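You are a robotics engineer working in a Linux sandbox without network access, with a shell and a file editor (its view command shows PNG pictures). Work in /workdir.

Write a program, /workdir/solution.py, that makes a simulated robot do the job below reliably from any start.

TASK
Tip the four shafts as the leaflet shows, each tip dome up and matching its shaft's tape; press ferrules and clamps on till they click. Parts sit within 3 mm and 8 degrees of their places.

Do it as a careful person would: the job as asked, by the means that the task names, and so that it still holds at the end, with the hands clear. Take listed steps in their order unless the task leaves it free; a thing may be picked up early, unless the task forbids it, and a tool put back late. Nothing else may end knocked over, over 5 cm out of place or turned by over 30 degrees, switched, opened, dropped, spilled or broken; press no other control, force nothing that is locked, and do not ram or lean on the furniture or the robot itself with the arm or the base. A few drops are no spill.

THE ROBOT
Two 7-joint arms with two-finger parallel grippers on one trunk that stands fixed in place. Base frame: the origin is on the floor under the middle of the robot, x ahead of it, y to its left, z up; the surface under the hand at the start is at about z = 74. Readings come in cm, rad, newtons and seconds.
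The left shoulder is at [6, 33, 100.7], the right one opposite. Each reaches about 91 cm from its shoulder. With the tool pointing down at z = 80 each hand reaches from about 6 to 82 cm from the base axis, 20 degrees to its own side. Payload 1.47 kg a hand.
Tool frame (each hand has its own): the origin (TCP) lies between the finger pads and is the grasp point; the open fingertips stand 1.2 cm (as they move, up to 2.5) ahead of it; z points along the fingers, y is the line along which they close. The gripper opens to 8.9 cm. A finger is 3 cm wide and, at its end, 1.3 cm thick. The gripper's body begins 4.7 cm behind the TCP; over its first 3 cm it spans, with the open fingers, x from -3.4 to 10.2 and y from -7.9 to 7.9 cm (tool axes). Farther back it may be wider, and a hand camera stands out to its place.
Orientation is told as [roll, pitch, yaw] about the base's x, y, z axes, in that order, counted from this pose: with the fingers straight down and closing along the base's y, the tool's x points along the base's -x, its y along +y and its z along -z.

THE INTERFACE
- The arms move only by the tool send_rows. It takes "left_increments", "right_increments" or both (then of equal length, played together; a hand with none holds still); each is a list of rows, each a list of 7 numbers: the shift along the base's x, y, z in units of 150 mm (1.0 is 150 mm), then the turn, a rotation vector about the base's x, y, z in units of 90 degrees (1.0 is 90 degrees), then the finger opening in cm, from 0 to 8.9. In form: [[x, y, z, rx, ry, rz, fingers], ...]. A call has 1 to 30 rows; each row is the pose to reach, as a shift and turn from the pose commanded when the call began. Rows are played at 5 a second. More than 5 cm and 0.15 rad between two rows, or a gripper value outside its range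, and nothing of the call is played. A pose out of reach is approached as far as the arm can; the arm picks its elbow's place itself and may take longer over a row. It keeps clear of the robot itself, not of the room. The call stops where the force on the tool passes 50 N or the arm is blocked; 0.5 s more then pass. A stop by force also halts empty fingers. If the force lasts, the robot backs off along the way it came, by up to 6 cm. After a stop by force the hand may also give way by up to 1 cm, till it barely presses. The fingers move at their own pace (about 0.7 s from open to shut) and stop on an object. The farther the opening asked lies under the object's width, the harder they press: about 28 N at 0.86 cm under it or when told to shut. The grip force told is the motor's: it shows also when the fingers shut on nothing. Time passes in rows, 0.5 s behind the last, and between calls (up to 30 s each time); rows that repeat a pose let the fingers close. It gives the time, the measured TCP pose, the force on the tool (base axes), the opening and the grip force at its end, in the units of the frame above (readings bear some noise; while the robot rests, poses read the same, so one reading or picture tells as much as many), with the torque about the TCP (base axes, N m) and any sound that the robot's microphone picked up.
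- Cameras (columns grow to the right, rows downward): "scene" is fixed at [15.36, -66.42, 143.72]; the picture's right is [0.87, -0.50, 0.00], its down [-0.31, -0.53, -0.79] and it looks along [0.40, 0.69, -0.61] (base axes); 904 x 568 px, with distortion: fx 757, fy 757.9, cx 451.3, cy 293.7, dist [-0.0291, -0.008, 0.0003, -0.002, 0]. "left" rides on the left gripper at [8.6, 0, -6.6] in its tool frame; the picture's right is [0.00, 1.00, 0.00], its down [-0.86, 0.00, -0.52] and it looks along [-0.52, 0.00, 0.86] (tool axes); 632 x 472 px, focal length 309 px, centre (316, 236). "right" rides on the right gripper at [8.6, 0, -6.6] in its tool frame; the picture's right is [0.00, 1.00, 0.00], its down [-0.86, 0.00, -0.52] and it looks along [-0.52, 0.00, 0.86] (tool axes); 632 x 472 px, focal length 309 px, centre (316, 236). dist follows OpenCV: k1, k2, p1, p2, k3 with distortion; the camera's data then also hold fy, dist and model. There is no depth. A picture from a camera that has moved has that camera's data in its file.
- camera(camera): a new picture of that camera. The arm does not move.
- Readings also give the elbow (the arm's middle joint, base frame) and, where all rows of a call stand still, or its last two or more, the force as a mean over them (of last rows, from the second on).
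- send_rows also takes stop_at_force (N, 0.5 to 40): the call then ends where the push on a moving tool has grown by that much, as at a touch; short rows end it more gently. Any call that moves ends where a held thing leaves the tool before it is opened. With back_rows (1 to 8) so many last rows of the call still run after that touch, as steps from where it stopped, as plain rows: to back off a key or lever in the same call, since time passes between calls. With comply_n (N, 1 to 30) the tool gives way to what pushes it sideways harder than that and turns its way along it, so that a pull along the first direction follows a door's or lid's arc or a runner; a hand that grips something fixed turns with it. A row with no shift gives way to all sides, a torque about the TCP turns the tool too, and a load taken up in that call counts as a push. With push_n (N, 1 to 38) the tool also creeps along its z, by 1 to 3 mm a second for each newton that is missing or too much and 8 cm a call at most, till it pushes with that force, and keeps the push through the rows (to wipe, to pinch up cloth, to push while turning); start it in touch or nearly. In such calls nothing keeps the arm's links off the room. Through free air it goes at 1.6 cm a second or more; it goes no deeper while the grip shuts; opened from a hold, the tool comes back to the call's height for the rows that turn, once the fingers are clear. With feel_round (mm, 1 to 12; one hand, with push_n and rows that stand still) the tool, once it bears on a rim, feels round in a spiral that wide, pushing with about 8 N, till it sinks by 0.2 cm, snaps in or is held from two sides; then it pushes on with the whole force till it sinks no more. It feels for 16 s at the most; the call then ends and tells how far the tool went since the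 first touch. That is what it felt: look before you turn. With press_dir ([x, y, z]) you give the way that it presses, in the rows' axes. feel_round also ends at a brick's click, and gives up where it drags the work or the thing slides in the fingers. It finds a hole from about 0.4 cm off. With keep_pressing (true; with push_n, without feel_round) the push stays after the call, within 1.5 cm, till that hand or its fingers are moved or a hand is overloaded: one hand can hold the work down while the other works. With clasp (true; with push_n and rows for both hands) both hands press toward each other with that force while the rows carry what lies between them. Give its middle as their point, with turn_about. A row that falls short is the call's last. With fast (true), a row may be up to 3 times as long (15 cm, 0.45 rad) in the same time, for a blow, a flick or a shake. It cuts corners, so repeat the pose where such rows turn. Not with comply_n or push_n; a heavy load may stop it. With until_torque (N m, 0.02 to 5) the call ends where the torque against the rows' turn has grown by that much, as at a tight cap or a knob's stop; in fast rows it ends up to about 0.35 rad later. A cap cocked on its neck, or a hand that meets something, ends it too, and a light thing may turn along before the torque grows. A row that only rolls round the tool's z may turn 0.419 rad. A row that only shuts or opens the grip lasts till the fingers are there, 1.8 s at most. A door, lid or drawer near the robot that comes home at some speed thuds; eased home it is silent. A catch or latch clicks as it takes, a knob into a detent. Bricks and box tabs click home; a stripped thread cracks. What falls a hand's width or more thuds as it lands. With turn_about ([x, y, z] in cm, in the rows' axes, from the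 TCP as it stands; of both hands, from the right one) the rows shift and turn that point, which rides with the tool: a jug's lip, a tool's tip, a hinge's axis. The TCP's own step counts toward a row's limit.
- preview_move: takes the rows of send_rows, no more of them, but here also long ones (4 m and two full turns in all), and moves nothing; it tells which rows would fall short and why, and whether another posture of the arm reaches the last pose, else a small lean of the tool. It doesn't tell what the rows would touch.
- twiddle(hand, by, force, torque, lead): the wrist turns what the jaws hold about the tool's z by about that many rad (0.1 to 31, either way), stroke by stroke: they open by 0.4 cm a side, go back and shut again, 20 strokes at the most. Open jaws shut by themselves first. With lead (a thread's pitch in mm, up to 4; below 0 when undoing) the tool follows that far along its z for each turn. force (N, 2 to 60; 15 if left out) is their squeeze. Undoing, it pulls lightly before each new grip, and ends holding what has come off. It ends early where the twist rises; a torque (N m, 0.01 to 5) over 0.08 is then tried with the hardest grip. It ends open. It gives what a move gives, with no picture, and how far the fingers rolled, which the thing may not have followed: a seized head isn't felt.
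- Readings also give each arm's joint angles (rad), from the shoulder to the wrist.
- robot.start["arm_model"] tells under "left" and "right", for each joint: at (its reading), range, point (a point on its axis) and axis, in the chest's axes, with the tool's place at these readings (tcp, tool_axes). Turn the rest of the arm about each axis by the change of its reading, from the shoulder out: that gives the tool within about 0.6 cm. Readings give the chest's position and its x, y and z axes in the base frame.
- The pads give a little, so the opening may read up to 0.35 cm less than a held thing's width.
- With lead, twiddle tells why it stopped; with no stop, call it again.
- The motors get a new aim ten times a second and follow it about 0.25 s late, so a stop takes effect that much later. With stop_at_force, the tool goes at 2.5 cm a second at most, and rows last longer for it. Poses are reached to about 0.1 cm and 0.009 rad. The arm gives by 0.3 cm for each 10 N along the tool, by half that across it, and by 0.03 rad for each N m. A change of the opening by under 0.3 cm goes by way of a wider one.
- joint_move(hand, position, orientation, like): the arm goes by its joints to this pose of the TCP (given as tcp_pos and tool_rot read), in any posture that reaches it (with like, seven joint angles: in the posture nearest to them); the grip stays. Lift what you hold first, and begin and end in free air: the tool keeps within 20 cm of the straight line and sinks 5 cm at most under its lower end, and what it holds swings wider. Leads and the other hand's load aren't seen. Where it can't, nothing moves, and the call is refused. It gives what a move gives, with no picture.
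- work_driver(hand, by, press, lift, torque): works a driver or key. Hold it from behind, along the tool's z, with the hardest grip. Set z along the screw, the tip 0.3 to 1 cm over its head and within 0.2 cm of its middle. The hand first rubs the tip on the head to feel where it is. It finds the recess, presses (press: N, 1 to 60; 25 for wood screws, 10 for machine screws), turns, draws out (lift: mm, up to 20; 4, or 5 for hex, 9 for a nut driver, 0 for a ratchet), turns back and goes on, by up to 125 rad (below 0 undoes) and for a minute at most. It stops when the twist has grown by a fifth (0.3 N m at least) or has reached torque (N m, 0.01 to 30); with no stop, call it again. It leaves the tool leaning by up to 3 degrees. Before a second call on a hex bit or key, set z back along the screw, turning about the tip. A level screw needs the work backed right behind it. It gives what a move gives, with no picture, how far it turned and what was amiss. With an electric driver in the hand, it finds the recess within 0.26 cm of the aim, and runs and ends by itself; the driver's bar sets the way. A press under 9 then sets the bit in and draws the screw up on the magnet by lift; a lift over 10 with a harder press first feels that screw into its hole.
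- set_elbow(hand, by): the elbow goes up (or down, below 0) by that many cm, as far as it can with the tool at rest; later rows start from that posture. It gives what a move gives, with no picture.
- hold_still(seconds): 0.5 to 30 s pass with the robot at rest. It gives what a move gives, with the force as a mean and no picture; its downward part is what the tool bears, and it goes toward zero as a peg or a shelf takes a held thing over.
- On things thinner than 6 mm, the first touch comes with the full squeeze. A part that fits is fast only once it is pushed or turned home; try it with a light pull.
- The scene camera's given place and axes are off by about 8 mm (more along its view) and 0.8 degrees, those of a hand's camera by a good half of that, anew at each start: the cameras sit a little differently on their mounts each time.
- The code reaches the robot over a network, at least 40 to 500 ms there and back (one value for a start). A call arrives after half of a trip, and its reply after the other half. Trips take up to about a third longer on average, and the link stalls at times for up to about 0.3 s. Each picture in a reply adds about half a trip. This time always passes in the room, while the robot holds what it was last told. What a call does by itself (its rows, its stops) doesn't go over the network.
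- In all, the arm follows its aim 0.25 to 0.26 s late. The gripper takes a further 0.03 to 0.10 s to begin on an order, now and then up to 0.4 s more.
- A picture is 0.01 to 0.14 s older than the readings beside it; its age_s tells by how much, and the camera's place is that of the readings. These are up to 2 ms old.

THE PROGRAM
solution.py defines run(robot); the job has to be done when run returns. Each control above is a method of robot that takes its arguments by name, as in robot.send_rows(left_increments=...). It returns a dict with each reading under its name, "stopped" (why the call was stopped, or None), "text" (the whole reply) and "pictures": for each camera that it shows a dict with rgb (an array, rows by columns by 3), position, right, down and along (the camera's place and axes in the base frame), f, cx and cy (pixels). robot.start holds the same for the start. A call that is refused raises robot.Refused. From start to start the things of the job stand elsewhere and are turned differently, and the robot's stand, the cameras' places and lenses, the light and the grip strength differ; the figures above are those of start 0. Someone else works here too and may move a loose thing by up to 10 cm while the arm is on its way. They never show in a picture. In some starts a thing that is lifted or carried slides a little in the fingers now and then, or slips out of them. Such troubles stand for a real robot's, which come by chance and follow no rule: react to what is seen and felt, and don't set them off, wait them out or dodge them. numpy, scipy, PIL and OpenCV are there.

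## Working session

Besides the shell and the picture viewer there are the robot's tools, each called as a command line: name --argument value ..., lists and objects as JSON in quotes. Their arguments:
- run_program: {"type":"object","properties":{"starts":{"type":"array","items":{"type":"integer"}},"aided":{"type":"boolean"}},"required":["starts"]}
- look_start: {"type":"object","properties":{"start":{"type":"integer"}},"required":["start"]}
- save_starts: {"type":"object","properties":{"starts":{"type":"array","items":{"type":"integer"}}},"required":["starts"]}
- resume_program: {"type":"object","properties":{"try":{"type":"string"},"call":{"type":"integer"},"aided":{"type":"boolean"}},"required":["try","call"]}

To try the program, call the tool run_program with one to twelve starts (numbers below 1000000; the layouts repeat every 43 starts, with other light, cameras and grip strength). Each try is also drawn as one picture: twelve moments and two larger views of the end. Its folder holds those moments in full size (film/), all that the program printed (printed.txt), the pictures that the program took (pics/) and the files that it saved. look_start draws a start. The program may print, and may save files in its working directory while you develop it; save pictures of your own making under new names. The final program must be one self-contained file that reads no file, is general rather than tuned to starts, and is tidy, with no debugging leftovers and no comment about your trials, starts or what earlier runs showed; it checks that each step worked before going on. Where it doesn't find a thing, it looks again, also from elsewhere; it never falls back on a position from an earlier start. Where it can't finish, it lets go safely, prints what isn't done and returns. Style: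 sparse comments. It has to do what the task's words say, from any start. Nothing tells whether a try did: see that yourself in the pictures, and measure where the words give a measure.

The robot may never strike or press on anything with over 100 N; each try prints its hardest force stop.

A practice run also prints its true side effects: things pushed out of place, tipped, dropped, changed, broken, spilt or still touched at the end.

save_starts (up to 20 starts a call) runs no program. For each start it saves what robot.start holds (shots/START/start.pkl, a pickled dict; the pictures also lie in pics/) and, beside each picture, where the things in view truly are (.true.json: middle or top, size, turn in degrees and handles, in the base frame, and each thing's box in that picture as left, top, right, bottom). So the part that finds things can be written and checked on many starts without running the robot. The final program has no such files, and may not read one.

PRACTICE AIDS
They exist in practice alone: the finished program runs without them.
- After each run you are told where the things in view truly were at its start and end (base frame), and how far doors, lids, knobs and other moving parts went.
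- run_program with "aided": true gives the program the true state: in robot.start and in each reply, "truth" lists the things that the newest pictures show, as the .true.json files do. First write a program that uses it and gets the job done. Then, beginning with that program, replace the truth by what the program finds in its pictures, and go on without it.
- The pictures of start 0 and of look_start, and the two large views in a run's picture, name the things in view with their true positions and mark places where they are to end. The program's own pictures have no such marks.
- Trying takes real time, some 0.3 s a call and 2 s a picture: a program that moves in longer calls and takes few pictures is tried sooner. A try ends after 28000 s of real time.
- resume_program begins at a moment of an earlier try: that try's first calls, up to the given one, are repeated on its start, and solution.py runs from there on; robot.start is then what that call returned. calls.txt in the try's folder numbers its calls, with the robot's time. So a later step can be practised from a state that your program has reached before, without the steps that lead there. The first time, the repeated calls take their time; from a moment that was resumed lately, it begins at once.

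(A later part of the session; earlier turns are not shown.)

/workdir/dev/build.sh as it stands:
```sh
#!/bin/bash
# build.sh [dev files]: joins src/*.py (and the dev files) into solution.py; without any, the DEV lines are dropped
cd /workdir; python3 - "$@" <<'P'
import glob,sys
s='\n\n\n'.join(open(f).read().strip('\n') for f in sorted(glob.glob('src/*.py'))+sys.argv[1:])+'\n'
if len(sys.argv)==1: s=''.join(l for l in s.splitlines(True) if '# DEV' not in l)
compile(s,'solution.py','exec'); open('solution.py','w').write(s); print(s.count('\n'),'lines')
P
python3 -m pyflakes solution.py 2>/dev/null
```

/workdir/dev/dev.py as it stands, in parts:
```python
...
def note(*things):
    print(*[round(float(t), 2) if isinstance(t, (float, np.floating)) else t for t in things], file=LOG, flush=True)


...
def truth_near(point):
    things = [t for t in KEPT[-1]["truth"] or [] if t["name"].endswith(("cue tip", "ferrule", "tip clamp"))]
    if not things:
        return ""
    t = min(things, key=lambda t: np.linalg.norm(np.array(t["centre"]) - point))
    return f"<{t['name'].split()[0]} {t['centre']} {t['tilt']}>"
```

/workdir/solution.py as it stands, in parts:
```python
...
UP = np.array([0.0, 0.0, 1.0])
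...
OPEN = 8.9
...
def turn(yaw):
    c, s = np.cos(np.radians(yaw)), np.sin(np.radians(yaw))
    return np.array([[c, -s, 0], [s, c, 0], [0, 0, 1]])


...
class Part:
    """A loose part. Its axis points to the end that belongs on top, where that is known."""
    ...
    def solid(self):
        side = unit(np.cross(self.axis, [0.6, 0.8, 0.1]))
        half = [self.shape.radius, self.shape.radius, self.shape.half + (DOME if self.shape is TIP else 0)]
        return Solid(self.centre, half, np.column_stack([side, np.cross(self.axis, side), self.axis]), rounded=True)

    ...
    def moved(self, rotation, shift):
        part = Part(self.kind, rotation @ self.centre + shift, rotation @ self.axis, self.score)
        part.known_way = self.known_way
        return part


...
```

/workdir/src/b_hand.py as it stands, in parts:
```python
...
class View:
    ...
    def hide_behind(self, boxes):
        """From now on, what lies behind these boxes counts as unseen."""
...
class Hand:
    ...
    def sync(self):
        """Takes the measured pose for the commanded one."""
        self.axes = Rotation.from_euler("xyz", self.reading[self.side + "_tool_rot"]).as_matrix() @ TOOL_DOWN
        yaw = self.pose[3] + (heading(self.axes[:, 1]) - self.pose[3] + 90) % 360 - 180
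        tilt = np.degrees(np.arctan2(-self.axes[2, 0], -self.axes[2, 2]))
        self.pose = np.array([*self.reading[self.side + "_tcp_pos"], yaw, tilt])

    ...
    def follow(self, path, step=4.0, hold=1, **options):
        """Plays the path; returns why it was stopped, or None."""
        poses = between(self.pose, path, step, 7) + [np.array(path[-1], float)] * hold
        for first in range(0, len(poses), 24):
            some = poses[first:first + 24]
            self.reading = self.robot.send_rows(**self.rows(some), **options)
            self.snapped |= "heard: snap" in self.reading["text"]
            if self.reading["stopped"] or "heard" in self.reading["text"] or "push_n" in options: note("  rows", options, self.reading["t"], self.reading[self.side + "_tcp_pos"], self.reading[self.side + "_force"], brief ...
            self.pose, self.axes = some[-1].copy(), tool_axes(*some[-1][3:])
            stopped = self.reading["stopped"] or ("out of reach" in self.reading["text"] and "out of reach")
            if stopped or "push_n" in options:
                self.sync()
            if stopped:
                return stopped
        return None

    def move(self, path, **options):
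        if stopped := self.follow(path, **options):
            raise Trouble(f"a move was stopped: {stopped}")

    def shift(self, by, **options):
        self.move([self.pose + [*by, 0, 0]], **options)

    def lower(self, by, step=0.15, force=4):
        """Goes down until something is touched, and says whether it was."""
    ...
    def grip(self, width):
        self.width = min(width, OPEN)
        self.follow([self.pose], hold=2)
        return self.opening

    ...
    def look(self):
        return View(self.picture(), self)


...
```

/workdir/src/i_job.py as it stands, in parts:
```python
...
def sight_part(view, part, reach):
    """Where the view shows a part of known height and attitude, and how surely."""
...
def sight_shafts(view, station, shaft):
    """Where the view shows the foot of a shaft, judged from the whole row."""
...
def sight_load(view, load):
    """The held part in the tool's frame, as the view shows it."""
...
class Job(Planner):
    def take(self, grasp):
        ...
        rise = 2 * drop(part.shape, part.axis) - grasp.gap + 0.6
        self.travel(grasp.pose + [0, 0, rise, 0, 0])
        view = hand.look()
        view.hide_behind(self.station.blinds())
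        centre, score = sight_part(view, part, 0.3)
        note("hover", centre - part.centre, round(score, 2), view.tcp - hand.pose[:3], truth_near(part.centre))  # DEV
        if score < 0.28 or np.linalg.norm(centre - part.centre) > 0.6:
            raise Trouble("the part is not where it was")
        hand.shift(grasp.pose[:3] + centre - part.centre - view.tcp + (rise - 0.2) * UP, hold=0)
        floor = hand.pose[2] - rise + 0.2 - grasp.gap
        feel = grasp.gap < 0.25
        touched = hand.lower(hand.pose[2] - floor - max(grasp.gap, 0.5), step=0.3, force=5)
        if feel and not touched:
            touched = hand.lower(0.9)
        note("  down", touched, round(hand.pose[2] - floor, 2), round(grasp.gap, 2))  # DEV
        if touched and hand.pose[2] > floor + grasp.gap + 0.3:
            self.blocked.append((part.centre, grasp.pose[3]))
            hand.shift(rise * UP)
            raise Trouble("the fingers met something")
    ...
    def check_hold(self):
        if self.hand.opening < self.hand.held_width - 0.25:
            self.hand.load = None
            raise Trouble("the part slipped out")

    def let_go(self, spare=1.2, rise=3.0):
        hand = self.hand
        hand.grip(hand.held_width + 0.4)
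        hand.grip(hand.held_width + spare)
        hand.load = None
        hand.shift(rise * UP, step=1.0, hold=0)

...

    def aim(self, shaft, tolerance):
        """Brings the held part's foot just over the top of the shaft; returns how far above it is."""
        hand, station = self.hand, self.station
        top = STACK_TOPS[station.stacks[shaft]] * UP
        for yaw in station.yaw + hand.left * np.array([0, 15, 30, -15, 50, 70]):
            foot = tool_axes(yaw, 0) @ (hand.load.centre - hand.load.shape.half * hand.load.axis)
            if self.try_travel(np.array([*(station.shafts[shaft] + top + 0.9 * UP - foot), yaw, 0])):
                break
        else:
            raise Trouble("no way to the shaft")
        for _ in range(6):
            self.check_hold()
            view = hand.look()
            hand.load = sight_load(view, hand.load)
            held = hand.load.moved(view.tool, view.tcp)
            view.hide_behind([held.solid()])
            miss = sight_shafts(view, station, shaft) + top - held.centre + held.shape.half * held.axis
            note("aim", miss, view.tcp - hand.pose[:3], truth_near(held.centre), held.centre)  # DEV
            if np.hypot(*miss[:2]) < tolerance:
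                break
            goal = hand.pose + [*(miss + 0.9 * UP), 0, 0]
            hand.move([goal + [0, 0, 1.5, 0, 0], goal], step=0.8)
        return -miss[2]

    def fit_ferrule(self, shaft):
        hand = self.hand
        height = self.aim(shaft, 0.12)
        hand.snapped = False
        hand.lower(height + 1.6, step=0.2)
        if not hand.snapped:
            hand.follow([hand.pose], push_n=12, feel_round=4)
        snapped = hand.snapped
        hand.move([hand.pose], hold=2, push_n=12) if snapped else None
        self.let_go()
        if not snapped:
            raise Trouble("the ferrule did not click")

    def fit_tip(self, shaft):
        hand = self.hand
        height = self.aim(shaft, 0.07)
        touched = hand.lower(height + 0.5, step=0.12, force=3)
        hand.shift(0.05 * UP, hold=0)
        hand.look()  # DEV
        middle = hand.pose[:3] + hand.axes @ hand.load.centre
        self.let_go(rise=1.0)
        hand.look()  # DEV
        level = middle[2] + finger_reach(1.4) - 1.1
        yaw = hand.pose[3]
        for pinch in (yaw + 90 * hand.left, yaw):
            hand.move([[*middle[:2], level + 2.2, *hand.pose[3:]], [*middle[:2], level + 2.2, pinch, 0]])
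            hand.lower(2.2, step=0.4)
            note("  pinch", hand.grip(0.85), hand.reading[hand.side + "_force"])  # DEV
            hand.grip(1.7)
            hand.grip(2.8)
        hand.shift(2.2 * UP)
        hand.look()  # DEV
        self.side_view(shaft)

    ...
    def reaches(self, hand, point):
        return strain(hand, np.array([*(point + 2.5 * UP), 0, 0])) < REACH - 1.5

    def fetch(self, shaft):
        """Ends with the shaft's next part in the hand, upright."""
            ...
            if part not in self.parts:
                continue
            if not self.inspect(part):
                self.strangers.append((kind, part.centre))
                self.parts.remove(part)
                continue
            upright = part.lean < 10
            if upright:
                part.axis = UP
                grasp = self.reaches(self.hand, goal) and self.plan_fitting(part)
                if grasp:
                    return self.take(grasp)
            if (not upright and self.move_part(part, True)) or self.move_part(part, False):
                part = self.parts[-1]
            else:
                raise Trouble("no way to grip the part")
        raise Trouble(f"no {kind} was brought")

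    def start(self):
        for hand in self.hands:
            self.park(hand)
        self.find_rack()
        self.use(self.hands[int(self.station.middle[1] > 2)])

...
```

```bash
cd /workdir && stat -c '%w %y' runs/011_start29/solution.py runs/011_start29/film.png runs/011_start29/log.txt; python3 - <<'E'
p='src/b_hand.py'; s=open(p).read()
s=s.replace('''            if stopped or "push_n" in options:
                self.sync()
''','''            if stopped or "push_n" in options:
                self.sync()
            elif np.linalg.norm(self.pose[:3] - self.reading[self.side + "_tcp_pos"]) > 0.45:
                self.pose[:3] = self.reading[self.side + "_tcp_pos"]
''')
open(p,'w').write(s)
p='src/i_job.py'; s=open(p).read()
a=s.index('        hand.shift(grasp.pose[:3] + centre'); b=s.index('        feel = grasp.gap')
s=s[:a]+'''        hand.pose[:3] = view.tcp
        hand.move([grasp.pose + [*(centre - part.centre + (rise - 0.2) * UP), 0, 0]], hold=0)
        floor = grasp.pose[2] - grasp.gap
'''+s[b:]
a=s.index('        for _ in range(6):\n            self.check_hold()'); b=s.index('    def fit_ferrule')
s=s[:a]+'''        contacts = []
        for height in (0.8, 0.6, 0.4)[-looks:]:
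            self.check_hold()
            view = hand.look()
            if not contacts:
                hand.pose[:3] = view.tcp
            load = sight_load(view, hand.load)
            held = load.moved(view.tool, view.tcp)
            view.hide_behind([held.solid()])
            miss = sight_shafts(view, station, shaft) + top - held.centre + held.shape.half * held.axis
            note("aim", miss, hand.pose[:3] + miss, truth_near(held.centre), held.centre)  # DEV
            contacts.append(hand.pose[:3] + miss)
            contact = np.median(contacts, 0)
            hand.move([[*(contact + height * UP), *hand.pose[3:]]], step=0.5)
        return contact, load

'''+s[b:]
s=s.replace('def aim(self, shaft, tolerance):','def aim(self, shaft, looks):').replace("returns how far above it is.","returns where the TCP will be when the two meet.")
s=s.replace("top + 0.9 * UP - foot","top + 1.1 * UP - foot")
s=s.replace('''        height = self.aim(shaft, 0.12)
        hand.snapped = False
        hand.lower(height + 1.6, step=0.2)
''','''        self.aim(shaft, 1)
        hand.snapped = False
        hand.lower(2.0, step=0.2)
''')
s=s.replace('''        height = self.aim(shaft, 0.07)
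        touched = hand.lower(height + 0.5, step=0.12, force=3)
        hand.shift(0.05 * UP, hold=0)
        hand.look()  # DEV
        middle = hand.pose[:3] + hand.axes @ hand.load.centre
''','''        _, load = self.aim(shaft, 2)
        touched = hand.lower(0.9, step=0.12, force=3)
        hand.shift(0.05 * UP, hold=0)
        middle = hand.pose[:3] + hand.axes @ load.centre
''').replace('''        self.let_go(rise=1.0)
        hand.look()  # DEV
''','''        self.let_go(rise=1.0)
''').replace('''        hand.shift(2.2 * UP)
        hand.look()  # DEV
''','''        hand.shift(2.2 * UP)
''')
s=s.replace('''                part.axis = UP
''','''                part.axis = UP
                for level in station.table + np.array([0, 1, 3]):
                    if abs(part.bottom - level) < 0.3:
                        part.centre[2] = level + part.shape.half
''')
open(p,'w').write(s)
E
cat > dev/exp2.py <<'E'
def run(robot):
    job = Job(robot); job.start(); S = job.station
    for stack, fit in enumerate((job.fit_ferrule, job.fit_tip)):
        for shaft in range(4):
            try:
                note("=====", stack, shaft); job.fetch(shaft); fit(shaft); S.stacks[shaft] += 1
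            except Trouble as t:
                note("TROUBLE", t); print(stack, shaft, t); job.hand.load = None; job.hand.grip(OPEN); job.hand.shift(5 * UP)
    ok = [k for k in range(4) if S.stacks[k] == 2 and job.reaches(job.hand, S.shafts[k] + 10 * UP)]
    job.fetch(ok[0]); hand = job.hand; n = 0; r = np.random.default_rng(int(S.middle[0] * 100) % 1000)
    def tip(k):
        v = hand.look(); v.hide_behind([hand.load.moved(v.tool, v.tcp).solid()]); foot = sight_shafts(v, S, k)
        c, sc = sight_part(v, Part(S.tapes[k], foot + 8.09 * UP, UP, 0), 0.15); return (c - foot)[:2], sc, truth_near(c)
    for k in ok:
        for trial in range(6):
            contact, load = job.aim(k, 2); hand.shift(1.5 * UP); before = tip(k)
            if np.hypot(*before[0]) > 0.3 or before[1] < 0.3: note("RES lost", before); break
            n += 1; variant = "ABC"[n % 3]; off = turn(r.uniform(0, 360))[0] * r.choice([0.15, 0.25])
            hand.move([[*(contact + off + 0.4 * UP), *hand.pose[3:]]]); hand.snapped = False
            stuck = hand.lower(1.9, step=0.12, force=3); depths = [contact[2] - hand.pose[2]]; centre = hand.pose.copy()
            if stuck:
                if variant == "B":
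                    hand.follow([hand.pose], push_n=4, feel_round=2.5); depths.append(contact[2] - hand.pose[2])
                else:
                    for radius in (0.1, 0.18, 0.26):
                        path = [[*(centre[:2] + radius * turn(a)[0, :2]), hand.pose[2], *centre[3:]] for a in range(0, 360, 45)]
                        hand.follow(path, hold=0, push_n=3 if variant == "A" else 1.5); depths.append(contact[2] - hand.pose[2])
                        if depths[-1] > 1.2: break
            hand.move([[*contact[:2], hand.pose[2], *centre[3:]]]) if depths[-1] > 1.2 else None
            hand.move([[*hand.pose[:2], contact[2] + 1.9, *centre[3:]]], step=0.4); after = tip(k)
            note("RES", k, variant, "off", off[:2], "tip", before[0], "depths", np.array(depths), hand.snapped, "after", after[0], round(after[1], 2), after[2])
E
dev/build.sh dev/dev.py dev/exp2.py
```

```text
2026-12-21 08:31:07.570132117 +0000 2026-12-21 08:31:07.572554425 +0000
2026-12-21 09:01:20.778081113 +0000 1970-01-01 00:00:00.000000000 +0000
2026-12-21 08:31:09.334132068 +0000 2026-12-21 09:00:06.270083209 +0000
1505 lines
```

run_program --starts '[29,3]' --aided true

```text
start 29: the program ran to its end; ended at 874 s after 511 calls; force stops 0; side effects: tip clamp is still touched; picture: runs/013_start29/film.png
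truly, at the start (base frame, cm): blue cue tip middle [42.8, -2.2, 75.4], turned -24.0 degrees; brown cue tip middle [25.7, 11.5, 74.4], turned -72.0 degrees; green cue tip middle [30.2, -11.7, 74.4], turned 33.0 degrees; black cue tip middle [26.1, 15.6, 74.4], turned 50.0 degrees; white ferrule middle [26.3, -8.6, 74.9], turned 127.0 degrees; orange tip clamp middle [30.7, 14.9, 76.3], turned 45.0 degrees; white ferrule middle [33.0, -3.6, 75.9], turned -48.0 degrees; orange tip clamp middle [34.1, 8.9, 77.3], turned -165.0 degrees; white ferrule middle [42.1, 15.0, 74.9], turned 85.0 degrees; orange tip clamp middle [42.8, -15.0, 76.3], turned 59.0 degrees; white ferrule middle [28.1, 8.5, 74.9], turned 17.0 degrees; orange tip clamp middle [27.5, 1.0, 76.3], turned 96.0 degrees; brass thumb nut middle [37.3, 19.3, 74.7], turned -90.0 degrees; tip parts board middle [36.2, 0.0, 74.8], turned -90.0 degrees; black rubber wheel middle [45.3, 19.3, 74.5], turned -90.0 degrees; brass thumb nut middle [41.3, 24.5, 74.7], turned -90.0 degrees
truly, at the end (base frame, cm): blue cue tip middle [49.3, 10.9, 82.1], turned 146.0 degrees; brown cue tip middle [49.5, 3.9, 82.1], turned 102.0 degrees; green cue tip middle [30.2, -11.7, 74.4], turned 33.0 degrees; black cue tip middle [49.3, -10.0, 82.1], turned -121.0 degrees; white ferrule middle [49.3, 10.5, 80.8], turned -53.0 degrees; orange tip clamp middle [30.7, 14.9, 76.3], turned 45.0 degrees; white ferrule middle [49.3, -10.5, 80.8], turned 132.0 degrees; orange tip clamp middle [34.1, 8.9, 77.3], turned -165.0 degrees; white ferrule middle [34.9, 16.2, 74.9], turned 95.0 degrees; orange tip clamp middle [49.2, 10.5, 86.9], turned -122.0 degrees; white ferrule middle [49.3, 3.5, 80.8], turned 28.0 degrees; orange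 tip clamp middle [27.5, 1.0, 76.3], turned 96.0 degrees; black rubber wheel middle [45.3, 19.3, 74.5], turned -90.0 degrees; black rubber wheel middle [53.3, 19.3, 74.5], turned -90.0 degrees; black rubber wheel middle [49.3, 24.5, 74.5], turned -90.0 degrees; brass thumb nut middle [37.3, 19.4, 74.7], turned -90.0 degrees
0 1 the part is not where it was
1 1 the fingers met something

start 3: the program ran to its end; ended at 610 s after 391 calls; force stops 1, the hardest at 50 N; side effects: tip clamp is still touched; picture: runs/013_start3/film.png
truly, at the start (base frame, cm): blue cue tip middle [41.6, 4.1, 75.4], turned 172.0 degrees; brown cue tip middle [36.9, -14.5, 74.4], turned -32.0 degrees; green cue tip middle [32.4, 2.8, 74.4], turned -63.0 degrees; black cue tip middle [48.4, 15.7, 74.4], turned 83.0 degrees; white ferrule middle [47.4, -3.9, 75.9], turned -63.0 degrees; orange tip clamp middle [41.3, -13.9, 75.1], turned 180.0 degrees; white ferrule middle [31.7, -10.4, 74.9], turned -129.0 degrees; orange tip clamp middle [47.6, -13.7, 76.3], turned 78.0 degrees; white ferrule middle [35.4, 14.2, 74.9], turned -2.0 degrees; orange tip clamp middle [41.0, 13.8, 76.3], turned -162.0 degrees; white ferrule middle [59.7, 1.3, 74.9], turned 43.0 degrees; orange tip clamp middle [41.4, -1.0, 77.3], turned 26.0 degrees; brass thumb nut middle [42.3, 19.3, 74.7], turned -90.0 degrees; tip parts board middle [41.2, 0.0, 74.8], turned -90.0 degrees; brass thumb nut middle [38.3, 24.5, 74.7], turned -90.0 degrees; brass thumb nut middle [46.3, 24.5, 74.7], turned -90.0 degrees
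truly, at the end (base frame, cm): blue cue tip middle [41.7, 4.0, 75.4], turned 165.0 degrees; brown cue tip middle [36.9, -14.5, 74.4], turned -32.0 degrees; green cue tip middle [52.1, -3.6, 77.5], turned 95.0 degrees; black cue tip middle [48.4, 15.7, 74.4], turned 83.0 degrees; white ferrule middle [54.3, -3.5, 80.8], turned -21.0 degrees; orange tip clamp middle [41.3, -13.9, 75.1], turned 180.0 degrees; white ferrule middle [54.3, -10.5, 80.9], turned 54.0 degrees; orange tip clamp middle [53.7, -3.4, 86.9], turned -100.0 degrees; white ferrule middle [54.3, 10.5, 80.8], turned -176.0 degrees; orange tip clamp middle [41.0, 13.8, 76.3], turned -162.0 degrees; white ferrule middle [41.9, -3.5, 75.7], turned -60.0 degrees; orange tip clamp middle [43.0, -5.5, 76.1], turned 131.0 degrees; tip parts board middle [41.2, 0.0, 74.8], turned -90.0 degrees; tipping leaflet middle [74.8, -6.3, 87.3], turned -93.0 degrees; red arrow inlay middle [42.3, -23.5, 75.3], turned -86.0 degrees; black rubber wheel middle [50.3, 19.3, 74.5], turned -90.0 degrees
0 0 the part is not where it was
0 2 the fingers met something
1 2 the fingers met something
1 3 the part slipped out
```

```bash
cd /workdir; grep -h "RES\|TROUB" runs/013_*/log.txt | cut -c1-180
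```

```text
TROUBLE the part is not where it was
TROUBLE the fingers met something
RES 0 B off [-0.24 -0.07] tip [-0.02  0.01] depths [0.   3.57] True after [-0.03 -0.1 ] 0.44 <black [49.3, -10.6, 82.1] 0>
RES 0 C off [-0.14  0.06] tip [-0.04 -0.1 ] depths [0.12 0.15 0.15 0.41] False after [-0.08  0.04] 0.23 <black [49.3, -10.0, 82.1] 0>
RES lost (array([-0.12,  0.02]), 0.2353649477107304, '<black [49.3, -10.0, 82.1] 0>')
RES 2 A off [-0.09  0.12] tip [-0.09  0.  ] depths [1.5] False after [-0.14 -0.06] 0.38 <brown [49.3, 3.4, 82.1] 0>
RES 2 B off [-0.15 -0.03] tip [-0.13 -0.04] depths [1.5] False after [-0.02 -0.01] 0.39 <brown [49.4, 3.5, 82.1] 0>
RES 2 C off [-0.15 -0.2 ] tip [-0.03 -0.01] depths [0.09 0.07 0.2  0.65] False after [-0.18  0.05] 0.38 <brown [49.2, 3.6, 82.1] 0>
RES 2 A off [-0.   -0.25] tip [-0.13  0.07] depths [0.16 0.2  0.43 1.12] False after [-0.14 -0.  ] 0.41 <brown [49.5, 3.5, 82.1] 0>
RES 2 B off [0.1  0.11] tip [-0.16 -0.01] depths [0.36 0.84] False after [-0.06  0.05] 0.29 <brown [49.5, 3.9, 82.1] 0>
RES lost (array([-0.04,  0.02]), 0.28788355609461624, '<brown [49.5, 3.9, 82.1] 0>')
RES 3 C off [0.06 0.24] tip [-0.01 -0.02] depths [0.3  0.33 0.92 1.03] False after [-0.04  0.36] 0.34 <blue [49.3, 10.9, 82.1] 0>
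RES lost (array([-0.02,  0.33]), 0.3375811037606744, '<blue [49.3, 10.9, 82.1] 0>')
TROUBLE the part is not where it was
TROUBLE the fingers met something
TROUBLE the fingers met something
TROUBLE the part slipped out
RES 1 B off [ 0.23 -0.09] tip [-0.15  0.02] depths [0.22 0.76] False after [-0.04 -0.04] 0.31 <white [54.3, -3.5, 80.8] 0>
RES 1 C off [-0.23  0.09] tip [ 0.02 -0.04] depths [1.27 1.57] False after [-0.07 -0.02] 0.31 <white [54.3, -3.5, 80.8] 0>
RES 1 A off [-0.14  0.06] tip [ 0.01 -0.04] depths [0.77 0.78 0.81 0.84] False after [-0.    0.03] 0.3 <white [54.3, -3.5, 80.8] 0>
RES lost (array([-0.03, -0.03]), 0.2775085251436511, '<white [54.3, -3.5, 80.8] 0>')
```

```bash
cd /workdir && ls && ls src dev runs && wc -l src/* && cat dev/build.sh && cat src/a_core.py src/b_hand.py
```

```text
dev
pics
runs
shots
solution.py
src
start0
dev:
ba.py
build.sh
collect.py
crops.py
dev.py
exp1.py
exp2.py
geo.py
kin.py
lib0.py
load.py
meas.py
mont.py
ortho.py

runs:
003_start0
004_start14
004_start23
004_start27
004_start4
005_start4
006_start4
007_start4
008_start4
009_start17
009_start27
010_start1
010_start11
010_start13
010_start14
010_start15
010_start19
010_start2
010_start23
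010_start28
010_start3
010_start7
010_start8
011_start29
012_start29
013_start29
013_start3

src:
a_core.py
b_hand.py
c_shapes.py
d_space.py
e_station.py
f_parts.py
g_bench.py
h_grasp.py
i_job.py
   88 src/a_core.py
  257 src/b_hand.py
   61 src/c_shapes.py
   62 src/d_space.py
  144 src/e_station.py
  161 src/f_parts.py
  203 src/g_bench.py
  187 src/h_grasp.py
  258 src/i_job.py
 1421 total
#!/bin/bash
# build.sh [dev files]: joins src/*.py (and the dev files) into solution.py; without any, the DEV lines are dropped
cd /workdir; python3 - "$@" <<'P'
import glob,sys
s='\n\n\n'.join(open(f).read().strip('\n') for f in sorted(glob.glob('src/*.py'))+sys.argv[1:])+'\n'
if len(sys.argv)==1: s=''.join(l for l in s.splitlines(True) if '# DEV' not in l)
compile(s,'solution.py','exec'); open('solution.py','w').write(s); print(s.count('\n'),'lines')
P
python3 -m pyflakes solution.py 2>/dev/null
"""Tips four cue shafts: ferrules first, then the tips by tape colour, then the clamps."""
import heapq
import itertools

import cv2
import numpy as np
from scipy.spatial.transform import Rotation

# Lengths are in cm and angles in degrees. A hand's pose is (x, y, z, yaw, tilt): its fingers
# close along a level line, and a positive tilt lowers its camera.
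UP = np.array([0.0, 0.0, 1.0])
TOOL_DOWN = np.diag([-1.0, 1.0, -1.0])
OPEN = 8.9
CAMERA_AT = np.array([8.6, 0.0, -6.6])
CAMERA_PITCH = 31.1
# Straight stretches of an open finger's outline as its camera sees it, in tool axes.
FINGER_OUTLINE = np.array([
    [[-1.45, 4.44, -1.70], [-1.45, 4.44, 0.60]],
    [[-1.00, 4.44, 1.13], [1.00, 4.44, 1.13]],
    [[1.47, 4.72, 1.11], [1.47, 5.00, 1.11]],
    [[1.52, 5.14, 0.70], [1.52, 5.14, -0.20]],
    [[1.02, 5.605, -0.30], [1.02, 5.605, -2.30]]])
rng = np.random.default_rng(0)


class Trouble(Exception):
    """A step did not go as planned."""


def unit(v):
    return v / (np.linalg.norm(v, axis=-1, keepdims=True) + 1e-12)


def turn(yaw):
    c, s = np.cos(np.radians(yaw)), np.sin(np.radians(yaw))
    return np.array([[c, -s, 0], [s, c, 0], [0, 0, 1]])


def tool_axes(yaw, tilt):
    c, s = np.cos(np.radians(tilt)), np.sin(np.radians(tilt))
    return turn(yaw) @ np.array([[c, 0, -s], [0, 1, 0], [s, 0, c]]) @ TOOL_DOWN


def heading(v):
    return np.degrees(np.arctan2(v[1], v[0]))


def finger_reach(width):
    """How far the fingertips stand ahead of the TCP."""
    return np.sqrt(30.25 - (width / 2 - 0.9) ** 2) - 3.0


def maximise(score, start, spread, rounds=16, size=120):
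    """Cross-entropy search; score takes an array with one candidate in each row."""
    mean, spread = np.array(start, float), np.array(spread, float)
    cover = np.eye(len(mean))
    for _ in range(rounds):
        steps = rng.standard_normal((size, len(mean))) @ np.linalg.cholesky(cover).T
        steps[0] = 0
        best = steps[np.argsort(-score(mean + steps * spread))[:size // 7]]
        cover = 0.4 * cover + 0.6 * best.T @ best / len(best) + 1e-8 * np.eye(len(mean))
        mean = mean + best.mean(0) * spread
    return mean, float(score(mean[None])[0])


def sample(image, pixels):
    """Bilinear lookup at (column, row) positions; zero outside the picture."""
    flat = np.clip(pixels, -9, 9999).astype(np.float32).reshape(-1, 2)
    padded = np.zeros((-(-len(flat) // 1024) * 1024, 2), np.float32)
    padded[:len(flat)] = flat
    found = cv2.remap(image, padded.reshape(-1, 1024, 2), None, cv2.INTER_LINEAR)
    return found.reshape(len(padded), -1)[:len(flat)].reshape(pixels.shape[:-1] + image.shape[2:])


def blur(image, sigma):
    return cv2.GaussianBlur(image, (0, 0), sigma)


def cheapest(options, surcharge):
    """Yields (cost, option) pairs, cheapest first; each option's surcharge is only worked out when needed."""
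    heap = [(cost, k, False, option) for k, (cost, option) in enumerate(options)]
    heapq.heapify(heap)
    while heap:
        cost, k, final, option = heapq.heappop(heap)
        if final:
            yield cost, option
        elif (extra := surcharge(option)) < np.inf:
            heapq.heappush(heap, (cost + extra, k, True, option))
def ramp(x, zero, one):
    return np.clip((x - zero) / (one - zero), 0, 1)


# By log(red / green), log(green / blue) and log(red), once the board's wood has this colour:
BOARD_COLOUR = np.array([0.73, 0.66, 0.52])
COLOURS = {
    "ferrule": lambda a, b, red: ramp(b - 0.6 * a, 0.14, 0.06) * ramp(a, 0.4, 0.25) * ramp(red, -1.6, -0.25) ** 2,
    "clamp": lambda a, b, red: ramp(a, 0.24, 0.32) * ramp(b, 0.18, 0.28) * ramp(red + 1.6 * a, -0.05, 0.15),
    "blue": lambda a, b, red: ramp(a, -0.05, -0.3) * ramp(b, -0.05, -0.25),
    "green": lambda a, b, red: ramp(a, -0.05, -0.3) * ramp(b, 0.15, 0.35),
    "black": lambda a, b, red: ramp(red, -1.0, -1.35) * ramp(np.hypot(a, b), 0.45, 0.2),
    "brown": lambda a, b, red: ramp(a, 0.27, 0.35) * ramp(a, 0.7, 0.55) * ramp(b, 0.22, 0.34) * ramp(red + 1.6 * a, 0.25, 0.05)}
TIP_COLOURS = ("blue", "brown", "green", "black")


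class View:
    """A hand camera's picture, with the corrected place of the camera."""

    def __init__(self, picture, hand):
        given = Rotation.from_matrix(np.array([picture[k] for k in ("right", "down", "along")]).T).as_matrix()
        self.axes = given @ Rotation.from_rotvec(hand.mount[3:]).as_matrix()
        self.eye = picture["position"] + given @ hand.mount[:3]
        self.tool = given @ camera_in_tool().T
        self.tcp = picture["position"] - self.tool @ CAMERA_AT
        self.focal = picture["f"]
        self.centre = np.array([picture["cx"], picture["cy"]]) - 0.5
        self.rgb = (picture["rgb"] * hand.gains / 255).astype(np.float32)
        self.likenesses = {}
        smooth = blur(self.rgb, 0.8)
        self.slope = [cv2.Sobel(smooth, -1, *order) / 8 for order in ((1, 0), (0, 1))]
        self.clear = np.ones(self.rgb.shape[:2], np.float32)
        width = picture["opening"]
        for side, (thick, start, end) in itertools.product((1, -1), ((0.8, 0, 1.5), (1.3, 1, 5.5), (2.6, 4, 6))):
            corners = np.array(list(itertools.product(
                (-1.55, 1.55), side * (width / 2 + np.array([0, thick])), finger_reach(width) - np.array([start, end]))))
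            outline = cv2.convexHull(self.project(self.tcp + corners @ self.tool.T).astype(np.float32))
            cv2.fillConvexPoly(self.clear, np.round(outline).astype(np.int32), 0)
        self.clear = cv2.erode(self.clear, np.ones((3, 3)))
        self.depth = np.full(self.clear.shape, 999, np.float32)

    def hide_behind(self, boxes):
        """From now on, what lies behind these boxes counts as unseen."""
        rows, columns = self.clear.shape
        pixels = np.dstack(np.meshgrid(np.arange(columns), np.arange(rows)))
        rays = np.dstack([(pixels - self.centre) / self.focal, np.ones((rows, columns))]).astype(np.float32) @ self.axes.T.astype(np.float32)
        self.depth[:] = 999
        for box in boxes:
            self.depth = np.minimum(self.depth, box.hit(self.eye, rays))
        self.depth = cv2.erode(self.depth, np.ones((3, 3)))

    def project(self, points):
        d = (points - self.eye) @ self.axes
        return self.focal * d[..., :2] / np.maximum(d[..., 2:], 0.1) + self.centre

    def sees(self, points, slip=0.0):
        pixels = self.project(points) + slip
        return sample(self.clear, pixels) * (sample(self.depth, pixels) > (points - self.eye) @ self.axes[:, 2] - 0.7)

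    def colour(self, points):
        return sample(self.rgb, self.project(points))

    def features(self):
        """Rays in the camera's axes toward distinctive spots, and their descriptions."""
        grey = (255 * np.clip(self.rgb.mean(2), 0, 1)).astype(np.uint8)
        spots, descriptions = cv2.SIFT_create(1500, contrastThreshold=0.015).detectAndCompute(grey, self.clear.astype(np.uint8))
        pixels = np.array([spot.pt for spot in spots]).reshape(-1, 2) - 0.25
        return unit(np.column_stack([(pixels - self.centre) / self.focal, np.ones(len(pixels))])), descriptions

    def likeness(self, kind):
        """How much each pixel looks like a part of this kind, from 0 to 1."""
        if kind not in self.likenesses:
            red, green, blue = np.log(blur(self.rgb, 0.6) + 0.04).transpose(2, 0, 1)
            self.likenesses[kind] = COLOURS[kind](red - green, green - blue, red).astype(np.float32)
        return self.likenesses[kind]

    def match(self, contour, kind=None, slip=0.0):
        """For each candidate contour: how well the picture bears it out, and how much of it shows."""
        points, steps, outward = contour
        pixels = self.project(points)
        along = (self.project(points + 0.01 * steps) - pixels) * 100
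        length = np.sqrt((along ** 2).sum(-1))
        across = along[..., ::-1] * [1, -1] / (length[..., None] + 1e-9)
        pixels = pixels + slip
        weight = length * self.sees(points, slip)
        slope = sample(self.slope[0], pixels) * across[..., :1] + sample(self.slope[1], pixels) * across[..., 1:]
        slope = np.sqrt((slope ** 2).sum(-1))
        value = np.sqrt(slope / (slope + 0.25))
        if kind:
            image, out = self.likeness(kind), across * outward[..., None]
            value += 0.15 * sum(sample(image, pixels - gap * out) - sample(image, pixels + gap * out) for gap in (1.3, 3.5))
        return (value * weight).sum(-1), weight.sum(-1)


def camera_in_tool():
    c, s = np.cos(np.radians(CAMERA_PITCH)), np.sin(np.radians(CAMERA_PITCH))
    return np.array([[0, 1, 0], [-c, 0, -s], [-s, 0, c]]).T


def align(views, mount_play=(1e-4, 1e-6)):
    """Corrects the views' places so that the features they share agree.

    Returns the features' positions and the correction that is common to all views."""
    found = [view.features() for view in views]
    pairs, rays = [], []
    for i, j in itertools.combinations(range(len(views)), 2):
        if min(len(found[i][0]), len(found[j][0])) > 8 and np.linalg.norm(views[i].eye - views[j].eye) > 3:
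            matches = [m for m, rival in cv2.BFMatcher().knnMatch(found[i][1], found[j][1], k=2) if m.distance < 0.75 * rival.distance]
            pairs += [(i, j)] * len(matches)
            rays += [(found[i][0][m.queryIdx], found[j][0][m.trainIdx]) for m in matches]
    if len(pairs) < 20:
        return np.zeros((0, 3)), np.zeros(6)
    pairs, rays, rows = np.array(pairs), np.array(rays), np.arange(len(pairs))
    given_eyes, given_axes = np.array([view.eye for view in views]), np.array([view.axes for view in views])
    prior = np.vstack([np.tile(np.repeat([0.05, 0.0012], 3), (len(views), 1)), np.repeat(mount_play, 3)]).ravel()
    change = np.zeros((len(views) + 1, 6))
    for tolerance in np.geomspace(2 + 12 * mount_play[0], 0.25, 14) / views[0].focal:
        eyes = given_eyes + np.einsum("nij,nj->ni", given_axes, change[:-1, :3] + change[-1, :3])
        axes = given_axes @ Rotation.from_rotvec(change[:-1, 3:] + change[-1, 3:]).as_matrix()
        first, second = np.einsum("nkij,nkj->kni", axes[pairs], rays)
        base, normal = eyes[pairs[:, 1]] - eyes[pairs[:, 0]], np.cross(first, second)
        ranges = [(np.cross(base, ray) * normal).sum(1) / ((normal ** 2).sum(1) + 1e-9) for ray in (second, first)]
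        points = eyes[pairs[:, 0]] + ranges[0][:, None] * first
        levers = np.cross(first, np.cross(second, base)), np.cross(second, np.cross(base, first))
        scale = tolerance * np.sqrt((levers[0] ** 2 + levers[1] ** 2).sum(1))
        miss = (base * normal).sum(1) / scale
        weight = (np.minimum(*ranges) > 6) * (np.maximum(*ranges) < 70) / (1 + (miss / 2) ** 2) ** 2
        slopes = np.zeros((len(pairs),) + change.shape)
        for k, sign in enumerate((-1, 1)):
            slopes[rows, pairs[:, k]] = np.einsum("nij,nki->nkj", axes[pairs[:, k]], np.stack([sign * normal, levers[k]], 1)).reshape(-1, 6)
        slopes[:, -1] = slopes.sum(1)
        slopes = slopes.reshape(len(pairs), -1) / scale[:, None]
        change -= np.linalg.solve((slopes.T * weight) @ slopes + np.diag(prior ** -2),
                                  slopes.T @ (weight * miss) + change.ravel() / prior ** 2).reshape(-1, 6)
    for view, eye, turned in zip(views, eyes, axes):
        view.eye, view.axes = eye, turned
    return points[weight > 0.5], change[-1]


def fit_mount(hand, pictures):
    """Finds the camera's turn on its mount from the scene, and its shift from the outline of the open fingers."""
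    brightest = dict(pictures[0], rgb=np.max([picture["rgb"] for picture in pictures], 0))
    outline = np.concatenate([FINGER_OUTLINE, FINGER_OUTLINE * [1, -1, 1]])
    steps = np.repeat(outline[:, 1] - outline[:, 0], 12, 0) / 12
    points = np.repeat(outline[:, 0], 12, 0) + steps * np.tile(np.arange(12) + 0.5, len(outline))[:, None]

    def score(shifts):
        moved = view.tcp + (points - shifts[:, None] @ camera_in_tool().T) @ view.tool.T
        return agreement([view], lambda _: (moved, steps @ view.tool.T, None))

    for play in (0.5, 0.03):
        hand.mount = hand.mount + align([View(picture, hand) for picture in pictures], (play, 0.01))[1]
        view = View(brightest, hand)
        view.clear[:] = 1
        fits = [maximise(score, np.zeros(3), play * np.array([0.3, 0.4, 0.8]), size=300) for _ in range(3)]
        hand.mount[:3] += max(fits, key=lambda fit: fit[1])[0]


def between(start, path, step, angle):
    """Poses along a path, at most step and angle apart."""
    poses = []
    for pose in np.array(path, float):
        change = pose - start
        count = max(1, int(np.ceil(max(np.linalg.norm(change[:3]) / step, np.linalg.norm(change[3:]) / angle))))
        poses += [start + change * (k + 1) / count for k in range(count)]
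        start = pose
    return poses


class Hand:
    def __init__(self, robot, side):
        self.robot, self.side = robot, side
        self.left = 1 if side == "left" else -1
        self.mount, self.gains, self.ready = np.zeros(6), np.ones(3), False
        self.width, self.load, self.held_width, self.snapped = OPEN, None, 0.0, False
        self.reading = robot.start
        self.pose = np.zeros(5)
        self.sync()

    def sync(self):
        """Takes the measured pose for the commanded one."""
        self.axes = Rotation.from_euler("xyz", self.reading[self.side + "_tool_rot"]).as_matrix() @ TOOL_DOWN
        yaw = self.pose[3] + (heading(self.axes[:, 1]) - self.pose[3] + 90) % 360 - 180
        tilt = np.degrees(np.arctan2(-self.axes[2, 0], -self.axes[2, 2]))
        self.pose = np.array([*self.reading[self.side + "_tcp_pos"], yaw, tilt])

    def unwound(self, yaw):
        """The equal yaw that lies within the wrist's travel."""
        return self.left * ((self.left * yaw + 75) % 360 - 75)

    def rows(self, poses):
        turns = Rotation.from_matrix([tool_axes(*pose[3:]) @ self.axes.T for pose in poses]).as_rotvec() / (np.pi / 2)
        return {self.side + "_increments": [
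            [*map(float, (pose[:3] - self.pose[:3]) / 15), *map(float, rot), float(self.width)] for pose, rot in zip(poses, turns)]}

    def can_follow(self, path):
        try:
            text = self.robot.preview_move(**self.rows(between(self.pose, path, 60, 60)))["text"]
        except self.robot.Refused:
            return False
        if "short" in text: note("  preview", path[-1], text[:260])  # DEV
        return "short" not in text

    def follow(self, path, step=4.0, hold=1, **options):
        """Plays the path; returns why it was stopped, or None."""
        poses = between(self.pose, path, step, 7) + [np.array(path[-1], float)] * hold
        for first in range(0, len(poses), 24):
            some = poses[first:first + 24]
            self.reading = self.robot.send_rows(**self.rows(some), **options)
            self.snapped |= "heard: snap" in self.reading["text"]
            if self.reading["stopped"] or "heard" in self.reading["text"] or "push_n" in options: note("  rows", options, self.reading["t"], self.reading[self.side + "_tcp_pos"], self.reading[self.side + "_force"], brief(self.reading["text"]))  # DEV
            self.pose, self.axes = some[-1].copy(), tool_axes(*some[-1][3:])
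            stopped = self.reading["stopped"] or ("out of reach" in self.reading["text"] and "out of reach")
            if stopped or "push_n" in options:
                self.sync()
            elif np.linalg.norm(self.pose[:3] - self.reading[self.side + "_tcp_pos"]) > 0.45:
                self.pose[:3] = self.reading[self.side + "_tcp_pos"]
            if stopped:
                return stopped
        return None

    def move(self, path, **options):
        if stopped := self.follow(path, **options):
            raise Trouble(f"a move was stopped: {stopped}")

    def shift(self, by, **options):
        self.move([self.pose + [*by, 0, 0]], **options)

    def lower(self, by, step=0.15, force=4):
        """Goes down until something is touched, and says whether it was."""
        start = self.pose.copy()
        stopped = self.follow([start - [0, 0, by, 0, 0]], step=step, stop_at_force=force)
        if stopped and "as much as was asked" not in stopped:
            raise Trouble(f"a move was stopped: {stopped}")
        self.pose, self.axes = np.array([*start[:2], self.pose[2], *start[3:]]), tool_axes(*start[3:])
        return bool(stopped)

    def grip(self, width):
        self.width = min(width, OPEN)
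        self.follow([self.pose], hold=2)
        return self.opening

    @property
    def opening(self):
        return self.reading[self.side + "_width"]

    def picture(self):
        reply = self.robot.camera(camera=self.side)
        keep(self, reply)  # DEV
        return dict(reply["pictures"][self.side], opening=self.opening)

    def look(self):
        return View(self.picture(), self)


def camera_pose(eye, yaw, tilt):
    return np.array([*(eye - tool_axes(yaw, tilt) @ CAMERA_AT), yaw, tilt])
```

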